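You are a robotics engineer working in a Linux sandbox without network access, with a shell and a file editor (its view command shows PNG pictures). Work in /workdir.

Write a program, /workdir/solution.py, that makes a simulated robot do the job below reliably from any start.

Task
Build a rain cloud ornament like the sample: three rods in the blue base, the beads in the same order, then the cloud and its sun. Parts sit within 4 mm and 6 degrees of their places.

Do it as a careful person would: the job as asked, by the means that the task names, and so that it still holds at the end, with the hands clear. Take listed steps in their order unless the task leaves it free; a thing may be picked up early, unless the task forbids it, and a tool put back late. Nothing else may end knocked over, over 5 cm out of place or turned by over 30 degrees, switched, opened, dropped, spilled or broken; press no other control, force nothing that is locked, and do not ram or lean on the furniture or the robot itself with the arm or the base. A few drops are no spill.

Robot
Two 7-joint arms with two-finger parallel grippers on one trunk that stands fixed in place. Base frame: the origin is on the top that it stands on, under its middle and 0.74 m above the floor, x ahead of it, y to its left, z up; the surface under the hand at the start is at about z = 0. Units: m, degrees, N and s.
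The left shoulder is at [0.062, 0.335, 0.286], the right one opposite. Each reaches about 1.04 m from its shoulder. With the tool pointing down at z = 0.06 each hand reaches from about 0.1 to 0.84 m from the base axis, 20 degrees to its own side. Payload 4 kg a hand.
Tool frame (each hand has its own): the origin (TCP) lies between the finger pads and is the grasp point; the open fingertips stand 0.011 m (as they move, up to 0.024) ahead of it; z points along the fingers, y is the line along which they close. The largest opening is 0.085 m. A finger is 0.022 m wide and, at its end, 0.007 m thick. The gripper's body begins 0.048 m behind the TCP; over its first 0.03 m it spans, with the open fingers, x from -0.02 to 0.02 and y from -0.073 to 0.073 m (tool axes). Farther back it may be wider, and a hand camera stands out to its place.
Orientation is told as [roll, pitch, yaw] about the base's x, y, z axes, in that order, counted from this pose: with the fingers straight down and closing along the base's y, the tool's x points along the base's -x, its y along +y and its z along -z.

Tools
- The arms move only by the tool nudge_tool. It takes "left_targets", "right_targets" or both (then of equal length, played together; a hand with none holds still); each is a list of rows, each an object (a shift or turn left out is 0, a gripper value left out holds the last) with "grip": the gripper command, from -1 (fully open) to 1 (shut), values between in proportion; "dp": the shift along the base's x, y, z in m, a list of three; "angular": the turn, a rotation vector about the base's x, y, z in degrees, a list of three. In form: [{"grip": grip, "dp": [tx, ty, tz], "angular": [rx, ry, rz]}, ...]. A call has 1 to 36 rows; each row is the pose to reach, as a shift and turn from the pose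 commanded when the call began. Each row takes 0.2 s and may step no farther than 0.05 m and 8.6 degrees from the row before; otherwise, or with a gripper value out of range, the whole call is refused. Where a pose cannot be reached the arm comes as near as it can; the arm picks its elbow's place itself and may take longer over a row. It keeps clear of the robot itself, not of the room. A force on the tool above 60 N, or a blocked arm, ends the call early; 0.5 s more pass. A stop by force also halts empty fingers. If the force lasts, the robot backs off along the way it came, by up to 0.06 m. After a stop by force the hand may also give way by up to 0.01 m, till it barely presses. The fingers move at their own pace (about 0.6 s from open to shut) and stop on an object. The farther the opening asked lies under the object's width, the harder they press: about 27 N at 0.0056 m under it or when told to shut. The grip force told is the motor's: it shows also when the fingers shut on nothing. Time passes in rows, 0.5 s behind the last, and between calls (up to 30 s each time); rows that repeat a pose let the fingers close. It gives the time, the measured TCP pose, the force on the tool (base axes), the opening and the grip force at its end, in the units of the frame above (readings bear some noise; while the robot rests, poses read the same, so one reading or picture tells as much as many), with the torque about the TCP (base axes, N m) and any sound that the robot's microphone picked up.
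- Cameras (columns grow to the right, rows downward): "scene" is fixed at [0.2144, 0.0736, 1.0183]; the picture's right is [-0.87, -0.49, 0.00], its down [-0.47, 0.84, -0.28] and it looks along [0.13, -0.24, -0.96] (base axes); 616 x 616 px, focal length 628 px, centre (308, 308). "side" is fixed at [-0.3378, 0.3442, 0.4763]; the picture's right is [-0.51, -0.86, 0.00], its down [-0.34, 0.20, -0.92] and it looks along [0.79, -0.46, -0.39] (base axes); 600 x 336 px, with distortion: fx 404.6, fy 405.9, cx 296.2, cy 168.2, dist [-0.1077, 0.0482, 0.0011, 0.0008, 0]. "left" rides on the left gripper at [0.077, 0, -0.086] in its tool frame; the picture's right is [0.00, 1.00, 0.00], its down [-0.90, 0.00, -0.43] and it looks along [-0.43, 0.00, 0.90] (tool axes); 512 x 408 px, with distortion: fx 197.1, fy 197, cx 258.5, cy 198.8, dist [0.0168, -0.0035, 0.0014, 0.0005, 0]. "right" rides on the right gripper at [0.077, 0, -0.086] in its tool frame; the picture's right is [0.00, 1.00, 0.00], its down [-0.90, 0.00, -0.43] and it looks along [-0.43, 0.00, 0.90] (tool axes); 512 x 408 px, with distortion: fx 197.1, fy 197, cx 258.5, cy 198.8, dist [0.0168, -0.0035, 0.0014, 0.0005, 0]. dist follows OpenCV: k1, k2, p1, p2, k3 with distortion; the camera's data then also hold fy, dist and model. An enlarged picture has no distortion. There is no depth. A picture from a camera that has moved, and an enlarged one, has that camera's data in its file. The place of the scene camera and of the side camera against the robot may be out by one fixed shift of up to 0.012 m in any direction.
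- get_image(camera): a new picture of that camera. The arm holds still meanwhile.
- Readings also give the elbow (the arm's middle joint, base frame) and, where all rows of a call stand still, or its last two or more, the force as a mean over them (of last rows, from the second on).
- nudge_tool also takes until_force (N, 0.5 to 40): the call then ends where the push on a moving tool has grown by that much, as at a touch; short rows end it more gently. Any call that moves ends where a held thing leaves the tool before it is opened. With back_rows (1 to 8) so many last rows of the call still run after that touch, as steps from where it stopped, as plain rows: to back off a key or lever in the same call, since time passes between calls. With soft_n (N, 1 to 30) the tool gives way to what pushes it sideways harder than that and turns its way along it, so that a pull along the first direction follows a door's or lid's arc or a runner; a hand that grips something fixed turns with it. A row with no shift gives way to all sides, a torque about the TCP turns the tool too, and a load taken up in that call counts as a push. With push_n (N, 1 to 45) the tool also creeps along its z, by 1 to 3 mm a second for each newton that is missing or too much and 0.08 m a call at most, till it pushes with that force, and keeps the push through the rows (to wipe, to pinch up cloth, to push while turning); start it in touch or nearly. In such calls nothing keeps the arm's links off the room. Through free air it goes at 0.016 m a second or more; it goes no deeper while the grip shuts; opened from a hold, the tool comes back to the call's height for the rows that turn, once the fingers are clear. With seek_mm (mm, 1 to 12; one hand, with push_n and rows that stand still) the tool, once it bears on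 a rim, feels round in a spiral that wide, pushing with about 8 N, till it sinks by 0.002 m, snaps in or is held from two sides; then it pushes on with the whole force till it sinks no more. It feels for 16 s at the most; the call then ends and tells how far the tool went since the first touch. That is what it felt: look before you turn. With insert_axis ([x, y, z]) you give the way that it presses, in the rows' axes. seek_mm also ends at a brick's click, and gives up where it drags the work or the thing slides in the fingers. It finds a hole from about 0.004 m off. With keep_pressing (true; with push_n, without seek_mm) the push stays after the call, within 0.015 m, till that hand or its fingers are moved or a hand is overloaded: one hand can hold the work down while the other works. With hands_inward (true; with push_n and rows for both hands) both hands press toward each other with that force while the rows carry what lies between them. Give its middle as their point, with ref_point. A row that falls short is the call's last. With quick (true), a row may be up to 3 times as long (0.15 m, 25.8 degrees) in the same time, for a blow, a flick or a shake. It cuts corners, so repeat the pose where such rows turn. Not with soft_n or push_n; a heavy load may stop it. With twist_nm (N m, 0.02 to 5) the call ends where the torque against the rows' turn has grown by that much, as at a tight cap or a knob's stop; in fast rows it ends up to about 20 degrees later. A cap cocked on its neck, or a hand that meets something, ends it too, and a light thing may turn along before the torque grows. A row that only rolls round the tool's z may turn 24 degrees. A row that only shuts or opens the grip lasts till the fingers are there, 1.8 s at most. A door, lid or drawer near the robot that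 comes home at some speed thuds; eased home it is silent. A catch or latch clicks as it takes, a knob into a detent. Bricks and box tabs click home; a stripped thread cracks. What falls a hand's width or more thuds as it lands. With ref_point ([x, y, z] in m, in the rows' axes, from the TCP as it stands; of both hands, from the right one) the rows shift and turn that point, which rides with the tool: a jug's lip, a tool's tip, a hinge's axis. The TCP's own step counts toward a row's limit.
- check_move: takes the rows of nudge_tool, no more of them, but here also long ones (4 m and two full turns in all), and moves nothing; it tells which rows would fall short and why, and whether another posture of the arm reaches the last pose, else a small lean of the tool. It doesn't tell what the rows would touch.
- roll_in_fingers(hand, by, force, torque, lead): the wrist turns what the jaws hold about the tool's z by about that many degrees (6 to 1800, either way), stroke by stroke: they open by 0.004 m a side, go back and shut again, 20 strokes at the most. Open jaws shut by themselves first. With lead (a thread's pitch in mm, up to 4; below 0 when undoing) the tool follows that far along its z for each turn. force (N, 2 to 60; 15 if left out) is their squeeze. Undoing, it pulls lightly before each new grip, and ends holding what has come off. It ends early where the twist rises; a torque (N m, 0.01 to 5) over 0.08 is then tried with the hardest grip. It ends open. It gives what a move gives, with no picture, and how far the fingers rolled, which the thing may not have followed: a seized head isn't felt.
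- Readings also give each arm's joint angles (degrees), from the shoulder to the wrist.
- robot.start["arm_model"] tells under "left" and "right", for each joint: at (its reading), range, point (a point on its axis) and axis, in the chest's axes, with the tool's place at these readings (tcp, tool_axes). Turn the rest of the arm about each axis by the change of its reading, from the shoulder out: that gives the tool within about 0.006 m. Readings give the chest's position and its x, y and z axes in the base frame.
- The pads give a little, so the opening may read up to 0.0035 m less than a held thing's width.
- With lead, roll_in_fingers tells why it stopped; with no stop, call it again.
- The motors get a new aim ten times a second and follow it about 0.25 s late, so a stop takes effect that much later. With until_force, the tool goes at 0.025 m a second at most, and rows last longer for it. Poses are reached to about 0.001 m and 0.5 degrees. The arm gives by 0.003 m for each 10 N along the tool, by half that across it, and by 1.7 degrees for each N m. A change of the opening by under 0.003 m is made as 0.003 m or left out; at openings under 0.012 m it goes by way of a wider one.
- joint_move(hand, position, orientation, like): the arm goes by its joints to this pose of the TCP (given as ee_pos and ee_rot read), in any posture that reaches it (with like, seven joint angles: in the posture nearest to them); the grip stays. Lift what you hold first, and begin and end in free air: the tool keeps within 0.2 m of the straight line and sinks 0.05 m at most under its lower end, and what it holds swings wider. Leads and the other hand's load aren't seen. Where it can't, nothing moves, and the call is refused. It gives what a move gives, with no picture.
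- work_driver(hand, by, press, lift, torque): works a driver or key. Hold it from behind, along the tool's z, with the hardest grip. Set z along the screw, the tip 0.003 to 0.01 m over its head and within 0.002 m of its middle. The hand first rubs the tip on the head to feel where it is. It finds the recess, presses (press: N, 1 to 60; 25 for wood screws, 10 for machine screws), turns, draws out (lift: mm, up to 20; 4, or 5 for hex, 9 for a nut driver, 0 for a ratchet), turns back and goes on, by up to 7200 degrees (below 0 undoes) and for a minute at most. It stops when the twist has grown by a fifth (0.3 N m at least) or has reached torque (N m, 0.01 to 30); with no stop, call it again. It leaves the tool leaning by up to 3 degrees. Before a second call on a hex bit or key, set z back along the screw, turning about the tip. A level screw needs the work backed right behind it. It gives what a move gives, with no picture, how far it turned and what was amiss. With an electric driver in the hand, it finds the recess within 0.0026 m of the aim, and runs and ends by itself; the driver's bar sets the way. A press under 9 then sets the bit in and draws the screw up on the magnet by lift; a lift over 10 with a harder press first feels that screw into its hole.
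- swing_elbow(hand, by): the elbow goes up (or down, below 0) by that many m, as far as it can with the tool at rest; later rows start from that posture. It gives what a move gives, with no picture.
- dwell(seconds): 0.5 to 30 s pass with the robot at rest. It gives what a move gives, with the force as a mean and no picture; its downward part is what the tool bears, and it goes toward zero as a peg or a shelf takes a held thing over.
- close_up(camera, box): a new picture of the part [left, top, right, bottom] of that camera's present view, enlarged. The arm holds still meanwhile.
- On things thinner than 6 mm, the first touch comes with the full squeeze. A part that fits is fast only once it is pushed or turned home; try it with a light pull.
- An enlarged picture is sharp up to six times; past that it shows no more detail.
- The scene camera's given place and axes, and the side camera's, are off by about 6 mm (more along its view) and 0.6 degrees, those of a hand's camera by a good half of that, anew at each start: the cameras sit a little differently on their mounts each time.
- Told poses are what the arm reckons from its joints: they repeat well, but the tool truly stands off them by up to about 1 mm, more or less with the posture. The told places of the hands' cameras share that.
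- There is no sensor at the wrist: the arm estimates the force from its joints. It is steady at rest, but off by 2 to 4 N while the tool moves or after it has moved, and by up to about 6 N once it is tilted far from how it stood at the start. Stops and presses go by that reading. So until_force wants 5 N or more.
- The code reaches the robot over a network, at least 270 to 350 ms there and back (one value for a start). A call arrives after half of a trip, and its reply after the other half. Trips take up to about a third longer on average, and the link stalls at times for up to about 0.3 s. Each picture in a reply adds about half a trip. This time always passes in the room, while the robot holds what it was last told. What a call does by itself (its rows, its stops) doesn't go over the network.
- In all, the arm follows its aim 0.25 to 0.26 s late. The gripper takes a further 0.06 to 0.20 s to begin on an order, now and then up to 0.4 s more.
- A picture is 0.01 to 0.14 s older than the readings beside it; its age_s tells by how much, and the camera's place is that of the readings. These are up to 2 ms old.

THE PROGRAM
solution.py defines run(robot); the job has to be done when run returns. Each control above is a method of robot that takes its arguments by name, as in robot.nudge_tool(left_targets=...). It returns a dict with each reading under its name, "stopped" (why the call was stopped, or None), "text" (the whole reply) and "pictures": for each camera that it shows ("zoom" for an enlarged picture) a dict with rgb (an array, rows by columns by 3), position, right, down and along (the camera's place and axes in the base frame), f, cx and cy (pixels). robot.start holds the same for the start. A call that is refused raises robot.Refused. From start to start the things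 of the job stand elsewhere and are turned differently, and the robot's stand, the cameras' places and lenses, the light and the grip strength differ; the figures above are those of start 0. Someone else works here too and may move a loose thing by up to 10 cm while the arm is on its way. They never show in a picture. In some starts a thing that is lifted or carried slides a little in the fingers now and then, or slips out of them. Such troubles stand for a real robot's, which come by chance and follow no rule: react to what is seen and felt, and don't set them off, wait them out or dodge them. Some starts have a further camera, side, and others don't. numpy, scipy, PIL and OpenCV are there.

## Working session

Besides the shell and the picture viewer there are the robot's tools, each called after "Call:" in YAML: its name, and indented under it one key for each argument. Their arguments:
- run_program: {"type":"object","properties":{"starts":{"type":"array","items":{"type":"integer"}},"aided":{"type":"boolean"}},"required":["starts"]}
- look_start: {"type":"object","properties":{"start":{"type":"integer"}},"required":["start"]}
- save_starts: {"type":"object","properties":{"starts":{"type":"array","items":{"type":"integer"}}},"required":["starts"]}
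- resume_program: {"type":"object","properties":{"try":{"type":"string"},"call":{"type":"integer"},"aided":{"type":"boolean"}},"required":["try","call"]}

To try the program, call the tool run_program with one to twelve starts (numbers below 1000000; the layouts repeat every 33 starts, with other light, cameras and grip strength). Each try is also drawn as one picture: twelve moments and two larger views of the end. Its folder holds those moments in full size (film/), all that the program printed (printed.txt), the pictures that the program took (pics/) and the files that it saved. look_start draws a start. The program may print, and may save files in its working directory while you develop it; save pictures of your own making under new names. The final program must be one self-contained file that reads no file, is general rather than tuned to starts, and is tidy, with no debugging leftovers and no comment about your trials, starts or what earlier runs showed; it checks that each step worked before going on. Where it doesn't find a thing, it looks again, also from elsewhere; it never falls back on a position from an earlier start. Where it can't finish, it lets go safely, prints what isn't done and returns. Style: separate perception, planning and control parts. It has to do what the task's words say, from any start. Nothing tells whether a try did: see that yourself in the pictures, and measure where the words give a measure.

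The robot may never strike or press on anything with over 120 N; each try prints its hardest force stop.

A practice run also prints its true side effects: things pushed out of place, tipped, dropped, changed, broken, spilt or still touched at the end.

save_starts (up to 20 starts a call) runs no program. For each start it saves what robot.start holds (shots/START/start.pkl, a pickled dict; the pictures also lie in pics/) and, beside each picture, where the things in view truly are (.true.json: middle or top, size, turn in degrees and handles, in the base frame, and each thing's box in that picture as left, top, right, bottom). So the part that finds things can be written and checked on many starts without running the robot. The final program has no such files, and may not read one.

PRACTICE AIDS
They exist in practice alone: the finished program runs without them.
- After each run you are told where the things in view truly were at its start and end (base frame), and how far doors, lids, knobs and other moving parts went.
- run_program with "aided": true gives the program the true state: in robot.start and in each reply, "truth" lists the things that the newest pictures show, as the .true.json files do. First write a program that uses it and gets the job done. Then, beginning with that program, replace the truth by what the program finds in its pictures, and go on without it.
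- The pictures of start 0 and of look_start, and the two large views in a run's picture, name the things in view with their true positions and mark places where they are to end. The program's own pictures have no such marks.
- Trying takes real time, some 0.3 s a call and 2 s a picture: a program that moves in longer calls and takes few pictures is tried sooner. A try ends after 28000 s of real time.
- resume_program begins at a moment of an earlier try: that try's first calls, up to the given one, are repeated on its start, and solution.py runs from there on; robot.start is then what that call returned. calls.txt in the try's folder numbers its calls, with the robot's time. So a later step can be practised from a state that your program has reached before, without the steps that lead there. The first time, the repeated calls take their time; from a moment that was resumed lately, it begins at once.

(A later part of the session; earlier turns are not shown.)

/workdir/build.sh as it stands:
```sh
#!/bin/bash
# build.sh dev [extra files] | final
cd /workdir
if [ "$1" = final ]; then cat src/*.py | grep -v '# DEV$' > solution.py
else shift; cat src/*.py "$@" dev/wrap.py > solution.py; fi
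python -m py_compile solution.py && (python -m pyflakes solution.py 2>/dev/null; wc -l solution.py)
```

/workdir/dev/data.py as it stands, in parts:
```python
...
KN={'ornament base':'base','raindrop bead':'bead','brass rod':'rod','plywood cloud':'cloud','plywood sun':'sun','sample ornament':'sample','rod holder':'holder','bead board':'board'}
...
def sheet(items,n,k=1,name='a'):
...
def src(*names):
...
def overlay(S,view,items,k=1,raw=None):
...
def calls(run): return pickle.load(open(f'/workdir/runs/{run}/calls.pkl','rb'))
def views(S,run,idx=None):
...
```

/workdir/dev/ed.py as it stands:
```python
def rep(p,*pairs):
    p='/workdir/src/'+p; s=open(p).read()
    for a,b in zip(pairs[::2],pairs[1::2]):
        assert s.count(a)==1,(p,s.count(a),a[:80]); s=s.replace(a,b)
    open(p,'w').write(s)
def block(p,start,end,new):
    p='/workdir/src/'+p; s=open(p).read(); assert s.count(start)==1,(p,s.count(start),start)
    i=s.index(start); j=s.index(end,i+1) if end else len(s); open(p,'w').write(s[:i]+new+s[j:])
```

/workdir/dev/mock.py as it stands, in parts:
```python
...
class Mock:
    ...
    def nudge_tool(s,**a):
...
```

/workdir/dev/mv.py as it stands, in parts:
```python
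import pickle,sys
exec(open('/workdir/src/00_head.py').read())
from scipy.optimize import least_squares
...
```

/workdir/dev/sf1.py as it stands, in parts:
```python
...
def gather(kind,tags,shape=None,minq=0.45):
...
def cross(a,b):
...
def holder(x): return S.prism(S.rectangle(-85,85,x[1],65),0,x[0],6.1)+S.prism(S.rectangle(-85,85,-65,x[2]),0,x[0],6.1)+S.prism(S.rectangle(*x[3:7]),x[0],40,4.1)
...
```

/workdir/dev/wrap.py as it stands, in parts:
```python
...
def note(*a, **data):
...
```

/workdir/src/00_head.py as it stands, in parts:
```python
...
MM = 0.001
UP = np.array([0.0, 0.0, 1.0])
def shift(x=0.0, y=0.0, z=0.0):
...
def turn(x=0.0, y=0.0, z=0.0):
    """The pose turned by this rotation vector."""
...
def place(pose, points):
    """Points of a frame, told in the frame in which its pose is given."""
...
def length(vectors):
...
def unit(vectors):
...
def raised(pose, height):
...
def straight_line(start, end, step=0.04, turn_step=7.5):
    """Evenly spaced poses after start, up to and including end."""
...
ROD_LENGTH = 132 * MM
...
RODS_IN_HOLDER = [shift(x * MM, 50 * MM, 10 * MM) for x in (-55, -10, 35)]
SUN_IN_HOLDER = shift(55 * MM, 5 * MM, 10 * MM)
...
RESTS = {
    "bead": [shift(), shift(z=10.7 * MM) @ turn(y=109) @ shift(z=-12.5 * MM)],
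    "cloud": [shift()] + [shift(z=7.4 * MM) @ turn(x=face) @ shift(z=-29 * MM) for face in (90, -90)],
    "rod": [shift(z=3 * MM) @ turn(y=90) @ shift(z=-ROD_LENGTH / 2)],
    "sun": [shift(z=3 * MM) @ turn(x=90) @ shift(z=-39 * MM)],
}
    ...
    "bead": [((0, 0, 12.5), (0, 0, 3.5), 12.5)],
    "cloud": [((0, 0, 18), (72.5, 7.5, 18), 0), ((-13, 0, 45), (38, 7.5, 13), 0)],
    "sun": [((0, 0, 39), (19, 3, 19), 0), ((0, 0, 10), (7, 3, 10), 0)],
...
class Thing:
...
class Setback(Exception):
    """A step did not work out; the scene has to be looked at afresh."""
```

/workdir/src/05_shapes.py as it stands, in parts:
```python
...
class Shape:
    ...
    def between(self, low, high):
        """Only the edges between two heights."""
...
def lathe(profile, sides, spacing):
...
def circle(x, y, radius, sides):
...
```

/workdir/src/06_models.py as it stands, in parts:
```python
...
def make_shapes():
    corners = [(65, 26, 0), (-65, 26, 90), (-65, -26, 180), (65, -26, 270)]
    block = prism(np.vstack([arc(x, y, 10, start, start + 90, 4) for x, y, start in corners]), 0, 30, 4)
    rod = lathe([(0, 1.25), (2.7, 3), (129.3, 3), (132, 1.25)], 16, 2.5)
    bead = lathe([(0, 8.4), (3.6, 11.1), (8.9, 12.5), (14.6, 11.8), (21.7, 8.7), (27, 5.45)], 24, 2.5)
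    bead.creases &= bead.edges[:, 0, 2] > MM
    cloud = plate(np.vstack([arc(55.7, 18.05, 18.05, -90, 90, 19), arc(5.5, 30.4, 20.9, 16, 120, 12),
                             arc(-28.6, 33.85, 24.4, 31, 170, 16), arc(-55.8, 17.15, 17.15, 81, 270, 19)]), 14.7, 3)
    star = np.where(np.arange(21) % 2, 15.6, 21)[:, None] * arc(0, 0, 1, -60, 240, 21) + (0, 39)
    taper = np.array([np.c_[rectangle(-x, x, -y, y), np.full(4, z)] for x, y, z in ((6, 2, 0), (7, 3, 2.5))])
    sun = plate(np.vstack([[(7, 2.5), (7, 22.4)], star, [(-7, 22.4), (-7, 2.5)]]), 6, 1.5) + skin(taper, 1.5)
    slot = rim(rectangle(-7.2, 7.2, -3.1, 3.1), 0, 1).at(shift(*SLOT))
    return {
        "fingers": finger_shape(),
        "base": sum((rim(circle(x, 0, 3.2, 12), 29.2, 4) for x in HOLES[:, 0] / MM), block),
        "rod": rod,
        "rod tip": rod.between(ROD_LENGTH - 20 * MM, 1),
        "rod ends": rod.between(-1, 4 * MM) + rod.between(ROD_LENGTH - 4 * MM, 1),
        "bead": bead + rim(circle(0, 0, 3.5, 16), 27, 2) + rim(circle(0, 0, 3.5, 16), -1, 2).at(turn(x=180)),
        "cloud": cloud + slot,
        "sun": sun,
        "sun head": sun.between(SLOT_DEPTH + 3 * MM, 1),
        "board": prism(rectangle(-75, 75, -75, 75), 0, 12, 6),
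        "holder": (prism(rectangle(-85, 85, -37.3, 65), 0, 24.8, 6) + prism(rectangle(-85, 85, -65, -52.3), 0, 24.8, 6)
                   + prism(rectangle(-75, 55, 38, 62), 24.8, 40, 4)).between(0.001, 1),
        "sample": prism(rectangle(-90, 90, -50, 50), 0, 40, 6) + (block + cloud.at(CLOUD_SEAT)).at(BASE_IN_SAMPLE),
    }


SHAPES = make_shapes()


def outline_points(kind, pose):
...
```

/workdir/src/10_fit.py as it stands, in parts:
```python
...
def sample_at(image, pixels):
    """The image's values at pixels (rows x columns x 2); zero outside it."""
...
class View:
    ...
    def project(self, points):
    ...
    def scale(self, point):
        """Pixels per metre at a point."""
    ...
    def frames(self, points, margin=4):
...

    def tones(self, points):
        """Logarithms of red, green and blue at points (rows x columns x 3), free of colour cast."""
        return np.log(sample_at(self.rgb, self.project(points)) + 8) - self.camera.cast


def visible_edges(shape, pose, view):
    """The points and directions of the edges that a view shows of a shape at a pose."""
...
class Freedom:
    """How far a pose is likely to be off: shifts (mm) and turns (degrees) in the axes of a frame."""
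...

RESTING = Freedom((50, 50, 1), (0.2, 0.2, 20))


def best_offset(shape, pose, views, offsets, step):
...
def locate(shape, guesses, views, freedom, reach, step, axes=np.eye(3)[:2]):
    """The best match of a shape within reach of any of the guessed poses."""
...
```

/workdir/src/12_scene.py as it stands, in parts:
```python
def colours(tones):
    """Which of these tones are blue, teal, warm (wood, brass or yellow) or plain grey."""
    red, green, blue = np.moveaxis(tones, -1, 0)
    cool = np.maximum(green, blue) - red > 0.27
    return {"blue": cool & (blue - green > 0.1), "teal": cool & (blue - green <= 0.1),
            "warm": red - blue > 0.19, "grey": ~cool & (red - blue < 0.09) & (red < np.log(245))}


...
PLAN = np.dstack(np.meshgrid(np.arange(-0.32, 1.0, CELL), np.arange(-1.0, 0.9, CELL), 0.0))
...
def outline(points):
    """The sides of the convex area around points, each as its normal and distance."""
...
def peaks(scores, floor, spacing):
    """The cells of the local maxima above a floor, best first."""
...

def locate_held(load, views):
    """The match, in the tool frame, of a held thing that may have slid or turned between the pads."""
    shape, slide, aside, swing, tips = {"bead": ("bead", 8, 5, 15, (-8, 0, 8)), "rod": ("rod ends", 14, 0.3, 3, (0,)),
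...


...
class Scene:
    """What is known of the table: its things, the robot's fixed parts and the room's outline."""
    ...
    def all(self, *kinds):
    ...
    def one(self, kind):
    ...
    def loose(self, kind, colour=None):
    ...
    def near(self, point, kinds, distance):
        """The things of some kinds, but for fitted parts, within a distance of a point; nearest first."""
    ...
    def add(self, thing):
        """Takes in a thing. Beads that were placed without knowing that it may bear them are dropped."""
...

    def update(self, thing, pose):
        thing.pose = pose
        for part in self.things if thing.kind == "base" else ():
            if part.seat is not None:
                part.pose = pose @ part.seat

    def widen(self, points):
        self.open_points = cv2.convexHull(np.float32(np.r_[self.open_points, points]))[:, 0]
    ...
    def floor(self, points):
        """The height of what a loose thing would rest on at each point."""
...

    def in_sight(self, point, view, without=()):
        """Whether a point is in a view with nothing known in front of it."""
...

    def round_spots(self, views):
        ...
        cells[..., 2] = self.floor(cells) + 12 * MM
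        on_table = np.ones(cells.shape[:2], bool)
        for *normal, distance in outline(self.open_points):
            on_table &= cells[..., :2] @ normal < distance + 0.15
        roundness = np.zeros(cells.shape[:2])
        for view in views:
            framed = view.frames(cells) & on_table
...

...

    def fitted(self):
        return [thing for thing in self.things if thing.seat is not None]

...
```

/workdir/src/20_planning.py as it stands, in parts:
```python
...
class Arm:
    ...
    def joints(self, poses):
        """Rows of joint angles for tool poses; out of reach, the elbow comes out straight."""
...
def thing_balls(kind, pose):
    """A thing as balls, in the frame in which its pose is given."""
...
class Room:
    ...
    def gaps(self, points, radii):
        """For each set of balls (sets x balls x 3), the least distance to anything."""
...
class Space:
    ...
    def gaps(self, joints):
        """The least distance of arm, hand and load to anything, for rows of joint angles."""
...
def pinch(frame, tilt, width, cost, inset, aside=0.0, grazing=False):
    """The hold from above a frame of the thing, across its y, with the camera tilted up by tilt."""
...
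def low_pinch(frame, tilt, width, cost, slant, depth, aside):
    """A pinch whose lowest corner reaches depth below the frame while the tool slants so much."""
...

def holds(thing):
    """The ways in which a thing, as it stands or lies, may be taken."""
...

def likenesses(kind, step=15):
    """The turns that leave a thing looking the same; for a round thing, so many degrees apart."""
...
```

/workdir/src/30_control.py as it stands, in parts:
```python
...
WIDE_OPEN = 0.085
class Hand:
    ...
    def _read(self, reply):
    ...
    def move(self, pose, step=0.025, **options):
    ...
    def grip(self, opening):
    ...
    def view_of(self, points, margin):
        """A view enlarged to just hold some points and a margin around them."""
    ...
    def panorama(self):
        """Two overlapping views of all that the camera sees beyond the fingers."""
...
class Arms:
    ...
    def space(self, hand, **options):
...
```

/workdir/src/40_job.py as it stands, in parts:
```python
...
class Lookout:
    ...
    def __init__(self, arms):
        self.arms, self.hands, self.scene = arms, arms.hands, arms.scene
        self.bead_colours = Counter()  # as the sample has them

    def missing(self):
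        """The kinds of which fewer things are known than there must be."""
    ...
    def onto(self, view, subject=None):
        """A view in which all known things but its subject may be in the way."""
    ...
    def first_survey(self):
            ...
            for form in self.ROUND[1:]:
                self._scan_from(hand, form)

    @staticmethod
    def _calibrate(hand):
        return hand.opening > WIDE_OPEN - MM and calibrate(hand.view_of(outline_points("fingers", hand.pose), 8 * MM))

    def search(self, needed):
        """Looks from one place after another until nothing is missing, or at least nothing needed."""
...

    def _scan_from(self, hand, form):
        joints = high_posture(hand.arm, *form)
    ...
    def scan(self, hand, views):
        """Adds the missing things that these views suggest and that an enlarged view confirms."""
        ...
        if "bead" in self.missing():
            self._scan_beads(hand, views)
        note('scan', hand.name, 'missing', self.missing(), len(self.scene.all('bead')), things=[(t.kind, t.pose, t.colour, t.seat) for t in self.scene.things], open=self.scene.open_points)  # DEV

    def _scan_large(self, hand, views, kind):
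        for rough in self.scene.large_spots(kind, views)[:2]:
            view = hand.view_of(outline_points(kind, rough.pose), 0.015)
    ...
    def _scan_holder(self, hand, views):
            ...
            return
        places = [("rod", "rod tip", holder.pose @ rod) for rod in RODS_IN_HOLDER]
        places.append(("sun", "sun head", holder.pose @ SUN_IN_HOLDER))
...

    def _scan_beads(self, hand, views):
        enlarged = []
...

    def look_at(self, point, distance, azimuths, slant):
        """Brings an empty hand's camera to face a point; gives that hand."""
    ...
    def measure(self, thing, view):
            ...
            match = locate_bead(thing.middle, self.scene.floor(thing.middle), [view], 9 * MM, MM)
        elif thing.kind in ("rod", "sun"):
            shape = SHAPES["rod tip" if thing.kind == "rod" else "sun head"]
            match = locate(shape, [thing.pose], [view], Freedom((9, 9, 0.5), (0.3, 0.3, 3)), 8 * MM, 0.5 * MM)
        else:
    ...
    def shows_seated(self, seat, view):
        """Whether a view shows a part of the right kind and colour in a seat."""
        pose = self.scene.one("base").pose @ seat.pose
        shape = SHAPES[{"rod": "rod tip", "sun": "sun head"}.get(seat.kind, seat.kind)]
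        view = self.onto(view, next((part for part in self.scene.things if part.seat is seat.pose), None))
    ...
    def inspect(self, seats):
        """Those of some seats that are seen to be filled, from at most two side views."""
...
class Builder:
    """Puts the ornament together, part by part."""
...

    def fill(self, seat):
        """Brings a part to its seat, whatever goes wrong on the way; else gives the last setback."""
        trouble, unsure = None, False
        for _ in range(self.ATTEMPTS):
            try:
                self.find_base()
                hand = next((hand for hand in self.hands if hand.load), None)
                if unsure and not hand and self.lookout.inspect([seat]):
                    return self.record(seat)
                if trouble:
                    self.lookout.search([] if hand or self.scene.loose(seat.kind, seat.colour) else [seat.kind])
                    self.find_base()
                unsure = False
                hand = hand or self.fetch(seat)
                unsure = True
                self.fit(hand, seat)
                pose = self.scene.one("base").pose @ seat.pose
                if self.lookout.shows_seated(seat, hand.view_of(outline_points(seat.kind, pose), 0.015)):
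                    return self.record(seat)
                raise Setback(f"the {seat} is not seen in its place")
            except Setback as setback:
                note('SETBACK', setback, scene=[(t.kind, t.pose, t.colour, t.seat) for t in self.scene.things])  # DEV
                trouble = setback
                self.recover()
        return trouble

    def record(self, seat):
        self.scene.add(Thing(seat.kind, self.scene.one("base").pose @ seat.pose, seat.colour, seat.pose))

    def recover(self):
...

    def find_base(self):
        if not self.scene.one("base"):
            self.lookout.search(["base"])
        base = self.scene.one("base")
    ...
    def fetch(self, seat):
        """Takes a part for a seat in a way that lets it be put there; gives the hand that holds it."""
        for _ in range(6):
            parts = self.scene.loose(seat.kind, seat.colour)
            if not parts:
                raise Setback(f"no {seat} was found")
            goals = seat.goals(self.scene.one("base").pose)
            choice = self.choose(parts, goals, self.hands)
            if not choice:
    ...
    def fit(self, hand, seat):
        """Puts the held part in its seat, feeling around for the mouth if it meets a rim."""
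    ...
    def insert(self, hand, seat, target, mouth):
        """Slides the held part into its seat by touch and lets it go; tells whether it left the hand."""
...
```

View /workdir/view/a.png

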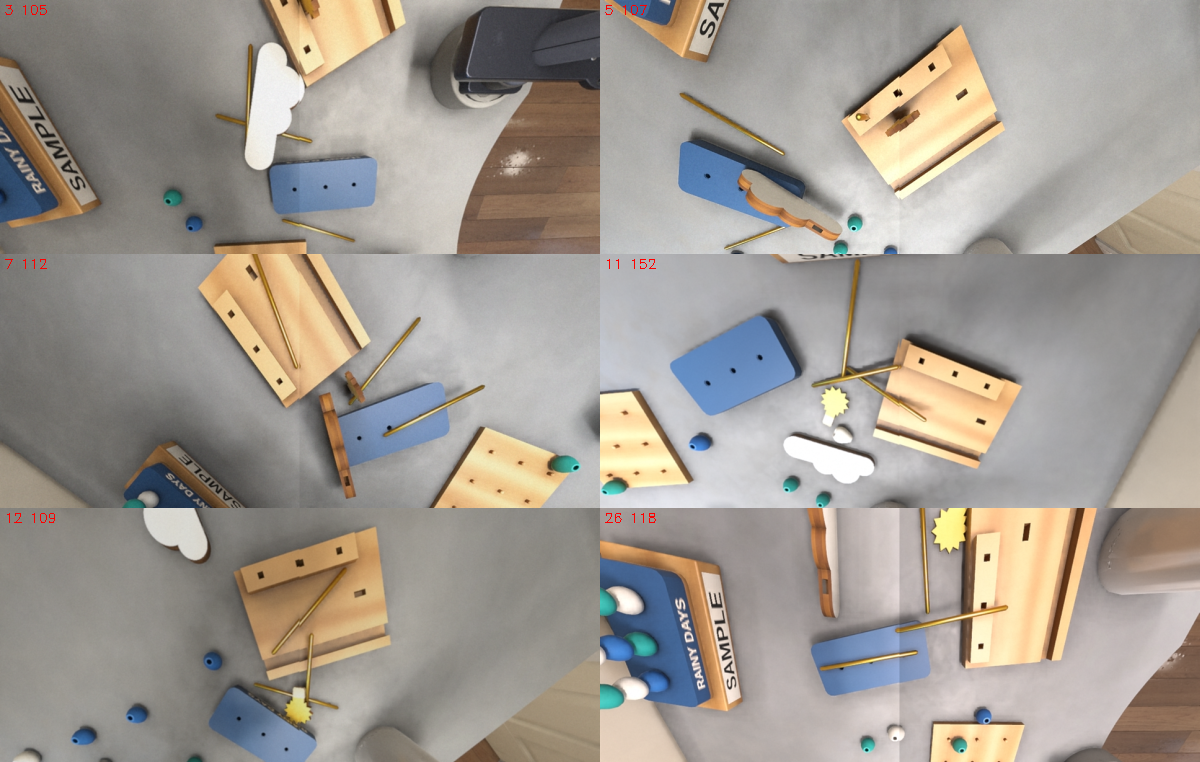

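```bash
cd /workdir && python - <<'E'
import sys; sys.path.insert(0,'dev')
from ed import *
rep('00_head.py','''    "sun": [shift(z=3 * MM) @ turn(x=90) @ shift(z=-39 * MM)],''','''    "sun": [shift(z=3 * MM) @ turn(x=90) @ shift(z=-39 * MM), shift()],''',
'''    "cloud": [((0, 0, 18), (72.5, 7.5, 18), 0), ((-13, 0, 45), (38, 7.5, 13), 0)],''','''    "cloud": [((0, 0, 18), (72.5, 7.5, 18), 0), ((-29, 0, 45), (22, 7.5, 13), 0), ((6, 0, 41), (18, 7.5, 10), 0)],''')
rep('10_fit.py','''RESTING = Freedom((50, 50, 1), (0.2, 0.2, 20))
''','''RESTING = Freedom((50, 50, 1), (0.2, 0.2, 20))
FALLEN = Freedom((50, 50, 15), (12, 12, 20))
''')
rep('12_scene.py','''        on_table = np.ones(cells.shape[:2], bool)
        for *normal, distance in outline(self.open_points):
            on_table &= cells[..., :2] @ normal < distance + 0.15
        roundness = np.zeros(cells.shape[:2])
''','''        on_table, roundness = self.on_table(cells, 0.15), np.zeros(cells.shape[:2])
''','''    def in_sight(self''','''    def on_table(self, points, margin):
        sides = outline(self.open_points)
        return (points[..., :2] @ sides[:, :2].T < sides[:, 2] + margin).all(axis=-1)

    def in_sight(self''','''    def fitted(self):''','''    def unexplained_spots(self, view):
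        """The points of the table at which a view has the most edges that belong to nothing known."""
        crests = np.float32(view.crests * np.minimum(view.contrast / 12, 1) ** 2)
        for thing in self.things:
            for pixel in view.project(place(thing.pose, visible_edges(SHAPES[thing.kind], thing.pose, view)[0])):
                cv2.circle(crests, np.int32(np.rint(pixel)), 4, 0, -1)
        cells = PLAN + (self.floor(PLAN)[..., None] + 8 * MM) * UP
        density = sample_at(cv2.GaussianBlur(crests, (0, 0), 9), view.project(cells)) * self.on_table(cells, -0.01)
        spots = (cells[cell] for cell in peaks(density, 0.02, 6))
        return [spot for spot in spots if self.in_sight(spot, view)]

    def fallen_spots(self, kind, views):
        """Rough matches for a part that has fallen somewhere, best first."""
        matches = []
        for view in views:
            spots = []
            for spot in self.unexplained_spots(view):
                if len(spots) < 8 and all(length(spot - other) > 0.04 for other in spots):
                    spots.append(spot)
                    matches.append(locate_fallen(kind, spot, view))
        return sorted((match for match in matches if match.quality > 0.4), key=lambda match: -match.quality)

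    def fitted(self):''','''def locate_held(''','''def locate_fallen(kind, spot, view):
    """The best match of a part that rests in any way, or leans on something, across a spot."""
    reach, step, yaws = {"rod": (66, 3, range(0, 180, 4)), "cloud": (64, 4, range(0, 360, 8)),
                         "sun": (40, 2, range(0, 360, 10))}[kind]
    guesses = [shift(*spot) @ turn(z=yaw) @ rest for rest in RESTS[kind] for yaw in yaws]
    return locate(SHAPES[kind], guesses, [view], FALLEN, reach * MM, step * MM)


def locate_held(''')
E
cat > dev/t_fallen.py <<'E'
import sys; sys.path.insert(0,'/workdir/dev')
from data import *
import re,time
S=src(); S.note=lambda *a,**k:None
items=[]
for s in sys.argv[2:]:
    r=f'012_start{s}'; c=calls(r); n=[n for n in c[-1]['notes'] if 'scene' in n][0]
    sc=S.Scene(S.MAST_SOLIDS,n['open']); sc.things=[S.Thing(*t) for t in n['scene']]
    idx=[int(re.match(r'\[(\d+)',l).group(1)) for l in open(f'runs/{r}/notes.txt') if 'PANO' in l]
    i=idx[int(sys.argv[1])]; E=views(S,r,[i-1,i]); V=[e['view'] for e in E]; fits=[]
    for kind in ('rod','cloud','sun'):
        t0=time.time(); M=sc.fallen_spots(kind,V); T=np.array([t['centre'] for t in c[-1]['reply']['truth'] if KN[t['name']]==kind])
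        mid={'rod':.066,'cloud':.029,'sun':.029}[kind]
        print(s,kind,f'{time.time()-t0:.1f}s',[(round(float(m.quality),2),m.count,int(S.length(T-S.place(m.pose,(0,0,mid))).min()*1000)) for m in M[:6]])
        fits+=[(S.SHAPES[kind],m.pose) for m in M[:4 if kind=='rod' else 1]]
    for e in E:
        im=overlay(S,e['view'],fits,1,e['pic']['rgb'])
        for p in sc.unexplained_spots(e['view']): cv2.circle(im,np.int32(e['view'].project(p)),4,(255,0,255),1)
        items.append((im,s))
sheet(items,4,0.62)
E
python dev/t_fallen.py 1 3 5 7 11 12 26
```

```text
3 rod 10.2s [(0.88, 114, 5), (0.85, 122, 114), (0.72, 88, 90), (0.71, 80, 64), (0.64, 120, 13), (0.58, 122, 11)]
3 cloud 19.7s [(0.86, 146, 1), (0.86, 145, 1), (0.86, 145, 1), (0.8, 106, 212), (0.65, 99, 205), (0.64, 121, 15)]
3 sun 14.8s [(0.49, 151, 64), (0.47, 114, 136), (0.44, 154, 155), (0.41, 80, 301), (0.41, 230, 115)]
5 rod 9.9s [(0.82, 96, 74), (0.79, 130, 13), (0.79, 85, 77), (0.78, 130, 15), (0.75, 122, 134), (0.74, 92, 96)]
5 cloud 16.3s [(0.82, 228, 1), (0.54, 121, 134), (0.47, 165, 213), (0.47, 227, 210), (0.45, 92, 206), (0.45, 92, 200)]
5 sun 14.3s [(0.75, 34, 336), (0.61, 110, 93), (0.55, 160, 34), (0.51, 153, 51), (0.5, 168, 17), (0.46, 110, 51)]
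7 rod 8.8s [(0.9, 111, 14), (0.87, 113, 74), (0.86, 115, 9), (0.86, 130, 1), (0.85, 130, 1), (0.83, 122, 16)]
7 cloud 16.4s [(0.85, 166, 2), (0.84, 171, 2), (0.6, 173, 101), (0.55, 134, 173), (0.5, 113, 161), (0.46, 161, 158)]
7 sun 13.2s [(0.63, 112, 48), (0.62, 151, 112), (0.52, 154, 48), (0.5, 154, 67), (0.5, 181, 144)]
11 rod 10.4s [(0.88, 112, 95), (0.84, 122, 93), (0.77, 122, 8), (0.67, 122, 1), (0.62, 64, 19), (0.57, 122, 106)]
11 cloud 18.5s [(0.76, 176, 3), (0.76, 176, 3), (0.76, 176, 3), (0.7, 177, 11), (0.6, 86, 117), (0.5, 172, 205)]
11 sun 15.5s [(0.73, 150, 212), (0.6, 161, 210), (0.52, 161, 99), (0.42, 60, 190)]
12 rod 9.6s [(0.85, 93, 24), (0.75, 105, 13), (0.75, 117, 23), (0.72, 77, 34), (0.7, 76, 5), (0.67, 94, 40)]
12 cloud 17.8s [(0.8, 74, 8), (0.62, 132, 250), (0.62, 132, 251), (0.46, 90, 228), (0.43, 78, 617)]
12 sun 16.6s [(0.69, 151, 143), (0.69, 151, 143), (0.67, 109, 130), (0.63, 118, 111), (0.63, 112, 157), (0.62, 114, 122)]
26 rod 9.2s [(0.83, 83, 125), (0.79, 122, 25), (0.78, 122, 23), (0.77, 104, 21), (0.63, 80, 62), (0.6, 85, 52)]
26 cloud 18.9s [(0.88, 162, 3), (0.59, 58, 135), (0.57, 119, 432), (0.54, 110, 135), (0.51, 93, 293), (0.51, 104, 133)]
26 sun 15.3s [(0.62, 130, 143), (0.5, 148, 3), (0.5, 161, 153), (0.47, 227, 51), (0.42, 66, 360)]
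```

View /workdir/view/a.png

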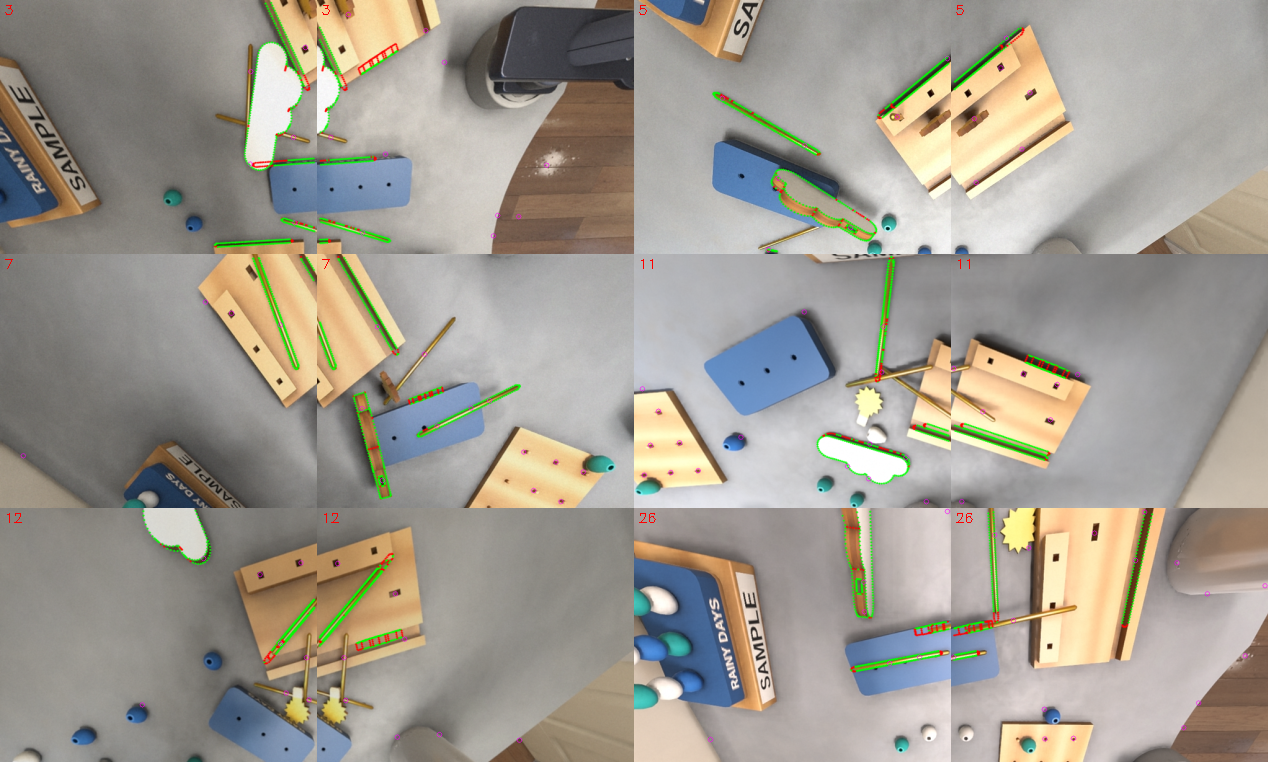

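```bash
cd /workdir && python - <<'E'
import sys; sys.path.insert(0,'dev')
from data import *
import re
S=src(); S.note=lambda *a,**k:None
items=[]
for s in (3,5,7,11,12,26):
    r=f'012_start{s}'; idx=[int(re.match(r'\[(\d+)',l).group(1)) for l in open(f'runs/{r}/notes.txt') if 'PANO near' in l]
    ims=[]
    for e in views(S,r,[idx[0]-1,idx[0]]):
        v=e['view']; t=np.log(v.rgb+8)-v.camera.cast; R,G,B=np.moveaxis(t,-1,0)
        im=(e['pic']['rgb']*.5).astype(np.uint8)
        im[(R-B>.8)]=(255,0,0); im[(G-B>.3)&(R-G<.2*(G-B))]=(0,255,255); im[(G-B>.5)&(R-G<.48*(G-B))]=(255,255,0); ims.append(im)
    a,b=ims; w=a.shape[1]; items.append((np.hstack([a[:,:int(w*.5/.53)],b[:,int(w*.03/.53):]]),f'{s}'))
sheet(items,2,0.55)
E
```

```text
(no output)
```

View /workdir/view/a.png

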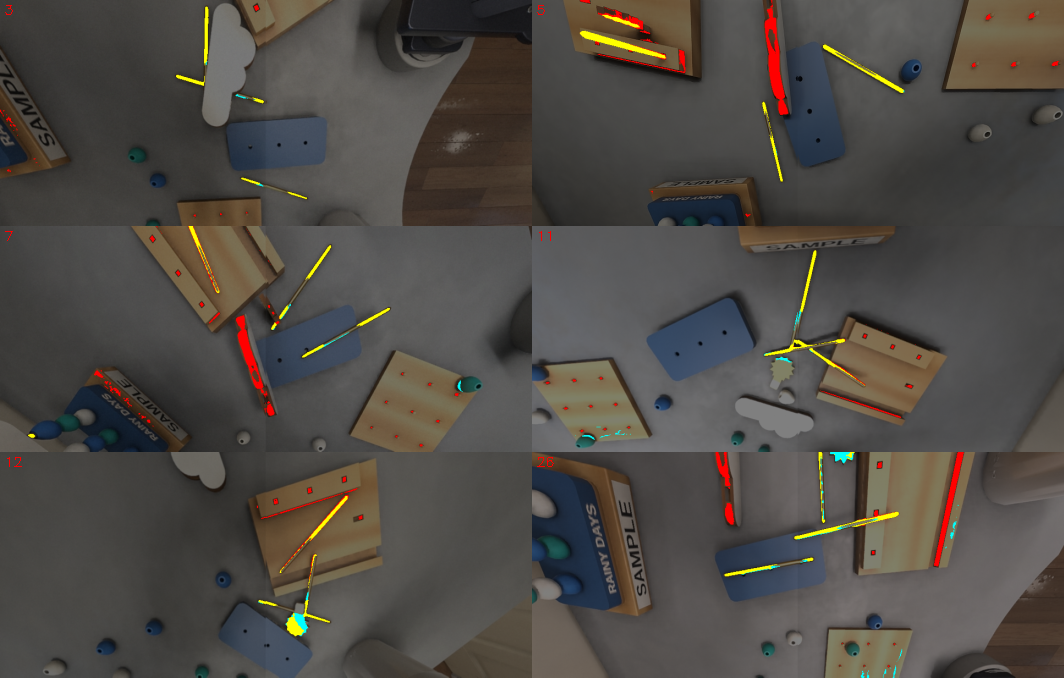

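```bash
cd /workdir && python - <<'E'
import sys; sys.path.insert(0,'dev')
from ed import *
rep('10_fit.py','''    def tones(self''','''    def without_edges(self, things):
        """The same view, with the edges of these things left out of its coarse searches."""
        kept = np.uint8(self.crests)
        for thing in things:
            for pixel in self.project(place(thing.pose, visible_edges(SHAPES[thing.kind], thing.pose, self)[0])):
                cv2.circle(kept, np.int32(np.rint(pixel)), int(3 * MM * self.scale(thing.middle)) + 1, 0, -1)
        view = copy.copy(self)
        view.crests, view._spread = kept > 0, (None, None)
        return view

    def tones(self''')
rep('12_scene.py','''    """Which of these tones are blue, teal, warm (wood, brass or yellow) or plain grey."""''','''    """Which of these tones are blue, teal, warm (like wood), yellow (brass and sun) or plain grey."""''',
'''            "warm": red - blue > 0.19, "grey"''','''            "warm": red - blue > 0.19, "yellow": green - blue - 1.5 * np.abs(red - green) > 0.19,
            "grey"''')
block('12_scene.py','    def unexplained_spots','    def fitted','''    def fallen_spots(self, kind, views):
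        """Rough matches, best first, for a fallen part: it is sought where edges of nothing known gather."""
        cells, matches = PLAN + (self.floor(PLAN)[..., None] + 6 * MM) * UP, []
        for view in (view.without_edges(self.things) for view in views):
            marks = view.crests * np.minimum(view.contrast / 12, 1) ** 2
            if kind != "cloud":
                marks *= ndimage.binary_dilation(colours(np.log(view.rgb + 8) - view.camera.cast)["yellow"])
            density = sample_at(cv2.GaussianBlur(marks, (0, 0), 14), view.project(cells)) * self.on_table(cells, 0.0)
            spots = [cells[cell] for cell in peaks(density, 0.008, 9) if self.in_sight(cells[cell], view)]
            matches += [locate_fallen(kind, spot, view) for spot in spots[:3]]
        return sorted((match for match in matches if match.quality > 0.45), key=lambda match: -match.quality)

''')
block('12_scene.py','def locate_fallen','def locate_held','''def locate_fallen(kind, spot, view):
    """The best match of a part that rests in any way, or leans on something, across a spot."""
    reach, step, yaws = {"rod": (66, 3, range(0, 180, 4)), "cloud": (65, 5, range(0, 360, 10)),
                         "sun": (27, 1.5, range(0, 360, 8))}[kind]
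    matches = [locate(SHAPES[kind], [shift(*spot) @ turn(z=yaw) @ rest for yaw in yaws], [view], FALLEN,
                      reach * MM, step * MM) for rest in RESTS[kind]]
    for match in matches:
        core = thing_balls(kind, match.pose)[:, :3]
        fitting = view.frames(core) if kind == "cloud" else colours(view.tones(core[None]))["yellow"]
        match.quality *= min(1, 2.5 * fitting.mean())
    return max(matches, key=lambda match: match.quality)


''')
E
sed -i '/unexplained_spots/d; s/M\[:6\]/M[:5]/' dev/t_fallen.py; python dev/t_fallen.py 1 3 5 7 11 12 26
```

```text
3 rod 5.1s [(0.9, 114, 4), (0.87, 109, 9), (0.57, 54, 3), (0.47, 122, 13)]
3 cloud 6.5s [(0.86, 145, 1), (0.85, 152, 1), (0.66, 54, 208)]
3 sun 8.9s []
5 rod 3.0s [(0.78, 130, 13), (0.65, 132, 27)]
5 cloud 7.0s [(0.82, 228, 1), (0.82, 228, 1), (0.47, 165, 214), (0.47, 91, 229)]
5 sun 4.4s []
7 rod 4.1s [(0.9, 113, 8), (0.85, 130, 2), (0.83, 122, 23), (0.62, 122, 15)]
7 cloud 6.1s [(0.85, 166, 2), (0.58, 77, 171)]
7 sun 6.4s []
11 rod 2.6s [(0.8, 122, 13), (0.76, 122, 8)]
11 cloud 6.1s [(0.7, 177, 8), (0.63, 83, 114), (0.49, 121, 229), (0.47, 133, 205)]
11 sun 4.3s [(0.57, 150, 50)]
12 rod 3.8s [(0.78, 103, 15), (0.72, 87, 4), (0.62, 79, 27)]
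12 cloud 8.1s [(0.8, 74, 8), (0.59, 157, 268), (0.5, 73, 227), (0.45, 122, 235)]
12 sun 5.6s [(0.46, 152, 138)]
26 rod 3.2s [(0.79, 94, 15), (0.78, 122, 19), (0.77, 122, 46)]
26 cloud 6.8s [(0.88, 162, 3), (0.58, 121, 439), (0.49, 123, 133), (0.47, 164, 141)]
26 sun 4.9s [(0.58, 152, 2)]
```

View /workdir/view/a.png

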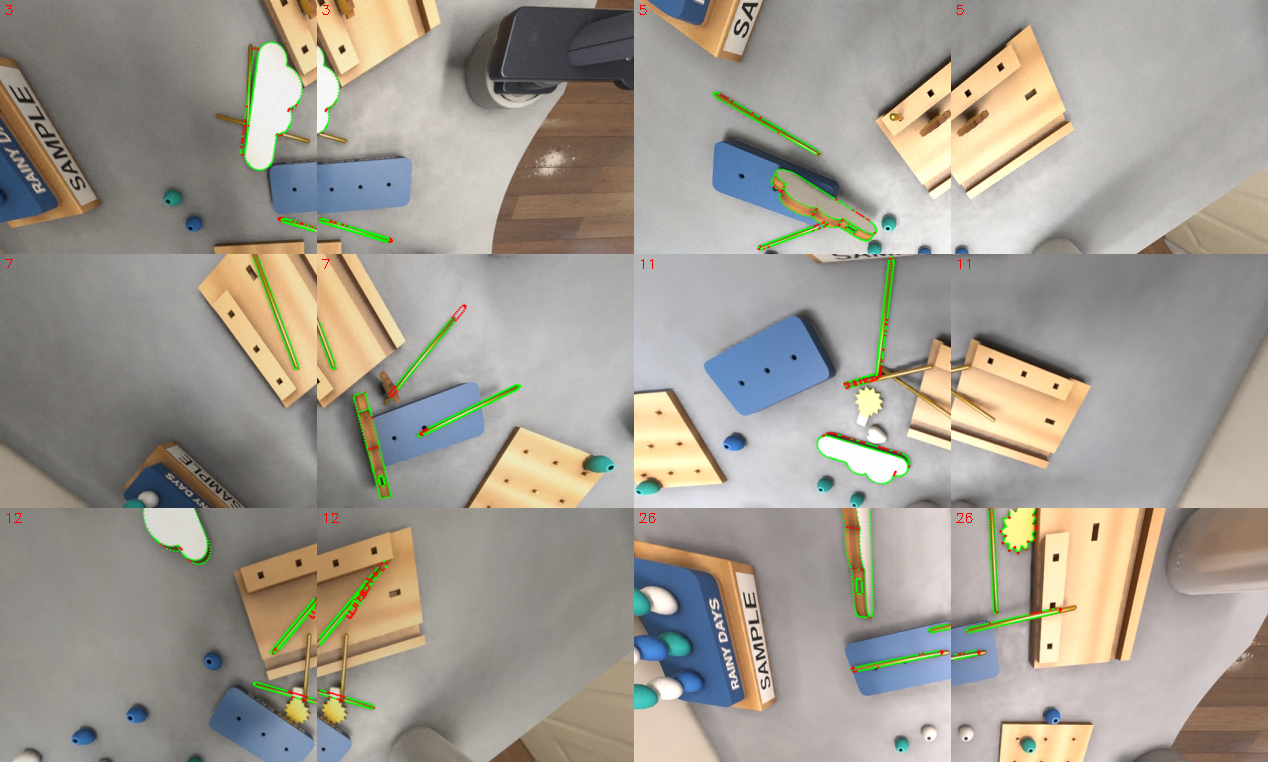

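```bash
cd /workdir && python - <<'E'
import sys; sys.path.insert(0,'dev')
from ed import *
rep('06_models.py','''    bead = lathe(''','''    rod_ends = rod.between(-1, 4 * MM) + rod.between(ROD_LENGTH - 4 * MM, 1)
    bead = lathe(''','''        "rod": rod,
''','''        "rod": rod + rod_ends,
''','''        "rod ends": rod.between(-1, 4 * MM) + rod.between(ROD_LENGTH - 4 * MM, 1),''','''        "rod ends": rod_ends,''',
'''SHAPES = make_shapes()
''','''SHAPES = make_shapes()
HEADS = {"rod": "rod tip", "sun": "sun head"}  # what is looked for of a part that stands in a hole
''')
rep('12_scene.py','''def locate_held(''','''def pin_down(kind, pose, views):
    """The exact match of a fallen part, from a rough pose and close views from two places."""
    middle = Thing(kind, pose).middle
    rays = range(0, 360, 30) if kind == "sun" else (0,)  # the sun's rays may have been matched out of step
    guesses = [shift(*middle) @ turn(z=ray + yaw) @ shift(*-middle) @ pose for ray in rays for yaw in (-4, -2, 0, 2, 4)]
    match = locate(SHAPES[kind], guesses, views[:1], FALLEN, 0.021, 1.5 * MM)
    for slide in (0.06, 4 * MM) if kind == "rod" else (0.0,):
        axes = np.array([unit(middle - views[0].pose[:3, 3]), match.pose[:3, 2]])
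        match = locate(SHAPES[kind], [match.pose], views, FALLEN, (0.025, slide), 1.2 * MM, axes)
    return match


def locate_held(''','''    def update(self, thing, pose):
        thing.pose = pose
''','''    def update(self, thing, pose):
        """Moves a thing, and the parts fitted to it; a lying thing is kept from sinking into its floor."""
        thing.pose = pose
        if thing.lean > 45:
            balls = thing_balls(thing.kind, pose)
            thing.pose = raised(pose, np.clip((self.floor(balls[:, :3]) + balls[:, 3] - balls[:, 2]).max(), 0, 2 * MM))
''')
rep('12_scene.py','        if thing.lean > 45:\n','        if thing.lean > 45 and thing.kind != "bead":\n')
block('20_planning.py','def holds(thing):','def likenesses','''def rod_holds(lean):
    """A lying rod is best taken with the camera on the side of its long end."""
    if lean < 30:
        return [pinch(shift(z=112 * MM), tilt, 6 * MM, abs(tilt) / 12, 16 * MM) for tilt in (0, 10, -10, 20, -20, 35, -35)]
    return [low_pinch(shift(z=z * MM), side * (90 - slant), 6 * MM, (112 - z) / 20 + abs(slant - 30) / 20 + 2 * (side + 1),
                      -side * slant, 2.2 * MM, 7 * MM)
            for side in (-1, 1) for z in (112, 92, 72) for slant in (30, 45, 15, 0)]


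def sun_holds(lean):
    if lean < 30:
        return [pinch(shift(z=44 * MM), tilt, 6 * MM, abs(tilt) / 12, 14 * MM) for tilt in (0, 10, -10, 20, -20, 35, -35)]
    return [low_pinch(shift(z=39 * MM) @ turn(y=skew) @ turn(z=90), side * (90 - slant), 39.5 * MM,
                      abs(skew) / 30 + slant / 20, -side * slant, 2.2 * MM, 7 * MM)
            for skew in (15, -15, 45, -45) for slant in (0, 15, 30) for side in (-1, 1)]


def holds(thing):
    """The ways in which a thing, as it stands or lies, may be taken."""
    return {"bead": bead_holds, "cloud": cloud_holds, "rod": rod_holds, "sun": sun_holds}[thing.kind](thing.lean)


''')
block('40_job.py','    def search(self, needed):','    def _scan_from','''    def search(self, needed, around=None):
        """Looks from one place after another until nothing is missing, or at least nothing needed."""
        if around is not None and self.missing():
            with contextlib.suppress(Setback):
                hand = self.look_at(around, 0.36, range(0, 360, 90), 5)
                self.scan(hand, hand.panorama())
        for forms, sought in ((self.ROUND, Scene.COUNTS), (self.ELSEWHERE, needed)):
            for hand, form in itertools.product(sorted(self.hands, key=lambda h: h.pose[2, 3]), forms):
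                if any(kind in sought for kind in self.missing()):
                    self._scan_from(hand, form)

''')
rep('40_job.py','''            self._scan_beads(hand, views)
''','''            self._scan_beads(hand, views)
        for kind in self.missing() if self.surveyed else ():
            if kind in ("rod", "cloud", "sun"):
                self._scan_fallen(views, kind)
''','''        self.bead_colours = Counter()  # as the sample has them
''','''        self.surveyed = False
        self.bead_colours = Counter()  # as the sample has them
''','''                self._scan_from(hand, form)

    @staticmethod
    def _calibrate''','''                self._scan_from(hand, form)
        self.surveyed = True

    @staticmethod
    def _calibrate''','''    def look_at(self''','''    def _scan_fallen(self, views, kind):
        for rough in self.scene.fallen_spots(kind, views)[:2]:
            points, close = outline_points(kind, rough.pose), []
            hand = self.look_at(points.mean(axis=0), 0.22, range(0, 360, 90), 5)
            aside, here = 0.02 * unit(np.cross(rough.pose[:3, 2 if kind == "rod" else 0], UP)), hand.aim
            for side in (1, -1):
                hand.move(shift(*(side * aside)) @ here)
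                close.append(self.onto(hand.view_of(points, 0.03)))
            match = pin_down(kind, rough.pose, close)
            note('  fallen', kind, round(rough.quality, 2), round(match.quality, 2), match.count, Thing(kind, match.pose).middle * 1000, round(Thing(kind, match.pose).lean, 1), fit=(kind, match.pose), rough=rough.pose)  # DEV
            if match.quality > 0.55:
                self.scene.add(Thing(kind, match.pose))
                return

    def look_at(self''','''        elif thing.kind in ("rod", "sun"):
            shape = SHAPES["rod tip" if thing.kind == "rod" else "sun head"]
''','''        elif thing.kind in HEADS:
            shape = SHAPES[HEADS[thing.kind] if thing.lean < 30 else thing.kind]
''','''SHAPES[{"rod": "rod tip", "sun": "sun head"}.get(seat.kind, seat.kind)]''','''SHAPES[HEADS.get(seat.kind, seat.kind)]''',
'''            parts = self.scene.loose(seat.kind, seat.colour)
            if not parts:
                raise Setback(f"no {seat} was found")
''','''            parts = self.scene.loose(seat.kind, seat.colour)
            if not parts:
                raise Setback(f"no {seat} was found")
            parts = [part for part in parts if self.scene.near(part.middle, ["base"], 0.02)] or parts
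''')
block('40_job.py','        places = [("rod", "rod tip"','    def _scan_beads','''        places = [("rod", holder.pose @ rod) for rod in RODS_IN_HOLDER] + [("sun", holder.pose @ SUN_IN_HOLDER)]
        view = hand.view_of(np.vstack([outline_points(HEADS[kind], pose) for kind, pose in places]), 0.015)
        for kind, pose in places:
            if kind in self.missing() and all(length((known.pose - pose)[:3, 3]) > 0.02 for known in self.scene.all(kind)):
                match = locate(SHAPES[HEADS[kind]], [pose], [view], Freedom((4, 4, 1), (1, 1, 2)), 6 * MM, 0.7 * MM)
                note('  in holder', kind, round(match.quality, 2), match.count, fit=(HEADS[kind], match.pose))  # DEV
                if match.quality > 0.4:
                    self.scene.add(Thing(kind, pose))

''')
block('40_job.py','    def fill(self, seat):','    def record','''    def fill(self, seat):
        """Brings a part to its seat, whatever goes wrong on the way; else gives the last setback."""
        trouble, spot, unsure = None, None, False
        for _ in range(self.ATTEMPTS):
            try:
                hand = next((hand for hand in self.hands if hand.load), None)
                self.find_base(spot)
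                if unsure and not hand and self.lookout.inspect([seat]):
                    return self.record(seat)
                if trouble:
                    self.lookout.search([] if hand or self.scene.loose(seat.kind, seat.colour) else [seat.kind], spot)
                    if not hand and not self.scene.loose(seat.kind, seat.colour):
                        return Setback(f"no {seat} was found")
                    self.find_base(spot)
                unsure = False
                hand = hand or self.fetch(seat)
                unsure = True
                self.fit(hand, seat)
                pose = self.scene.one("base").pose @ seat.pose
                if self.lookout.shows_seated(seat, hand.view_of(outline_points(seat.kind, pose), 0.015)):
                    return self.record(seat)
                raise Setback(f"the {seat} is not seen in its place")
            except Setback as setback:
                note('SETBACK', setback, scene=[(t.kind, t.pose, t.colour, t.seat) for t in self.scene.things])  # DEV
                trouble, spot = setback, min(self.hands, key=lambda hand: hand.pose[2, 3]).pose[:3, 3] * (1, 1, 0)
                self.recover()
        return trouble

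''')
rep('40_job.py','''    def find_base(self):
        if not self.scene.one("base"):
            self.lookout.search(["base"])''','''    def find_base(self, around):
        if not self.scene.one("base"):
            self.lookout.search(["base"], around)''')
E
cat > dev/job_slip.py <<'E'


_rng = None; _done = set(); _line_up = Builder.line_up; _seats = plan_seats
def plan_seats(order): return [s for s in _seats(order) if s.kind != 'bead' or WITH_BEADS]
def _slip(self, hand, seat):
    global _rng
    base = self.scene.one('base').pose
    _rng = _rng or np.random.default_rng(int(abs(base[0, 3]) * 1e6))
    if id(seat) not in _done and _rng.random() < CHANCE[seat.kind]:
        _done.add(id(seat))
        way = unit((base[:3, 3] - hand.aim[:3, 3]) * (1, 1, 0))
        here = raised(hand.aim, _rng.uniform(0, 0.04)); far = _rng.uniform(0.03, 0.12)
        poses = straight_line(here, shift(*(way * far)) @ here, 0.025)
        if self.arms.space(hand).gaps(hand.arm.joints(poses)).min() < 0.015: poses = [raised(here, 0.02), raised(shift(*(way * 0.02)) @ here, 0.04)]
        rows = [{"dp": (p[:3, 3] - hand.aim[:3, 3]).tolist()} for p in [here] + poses]
        rows[max(len(rows) - 2, 0)]['grip'] = float(1 - 2 * min(hand.opening + 0.014, 0.085) / WIDE_OPEN)
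        hand._read(hand.robot.nudge_tool(**{f"{hand.name}_targets": rows})); hand.aim = hand.pose
        hand.grip(0.0); raise Setback(f'DEV DROP {seat}')
    _done.add(id(seat))
    return _line_up(self, hand, seat)
Builder.line_up = _slip
WITH_BEADS = False; CHANCE = dict(rod=0.6, cloud=1, sun=1, bead=0)
E
./build.sh dev dev/job_slip.py
```

```text
2110 solution.py
```

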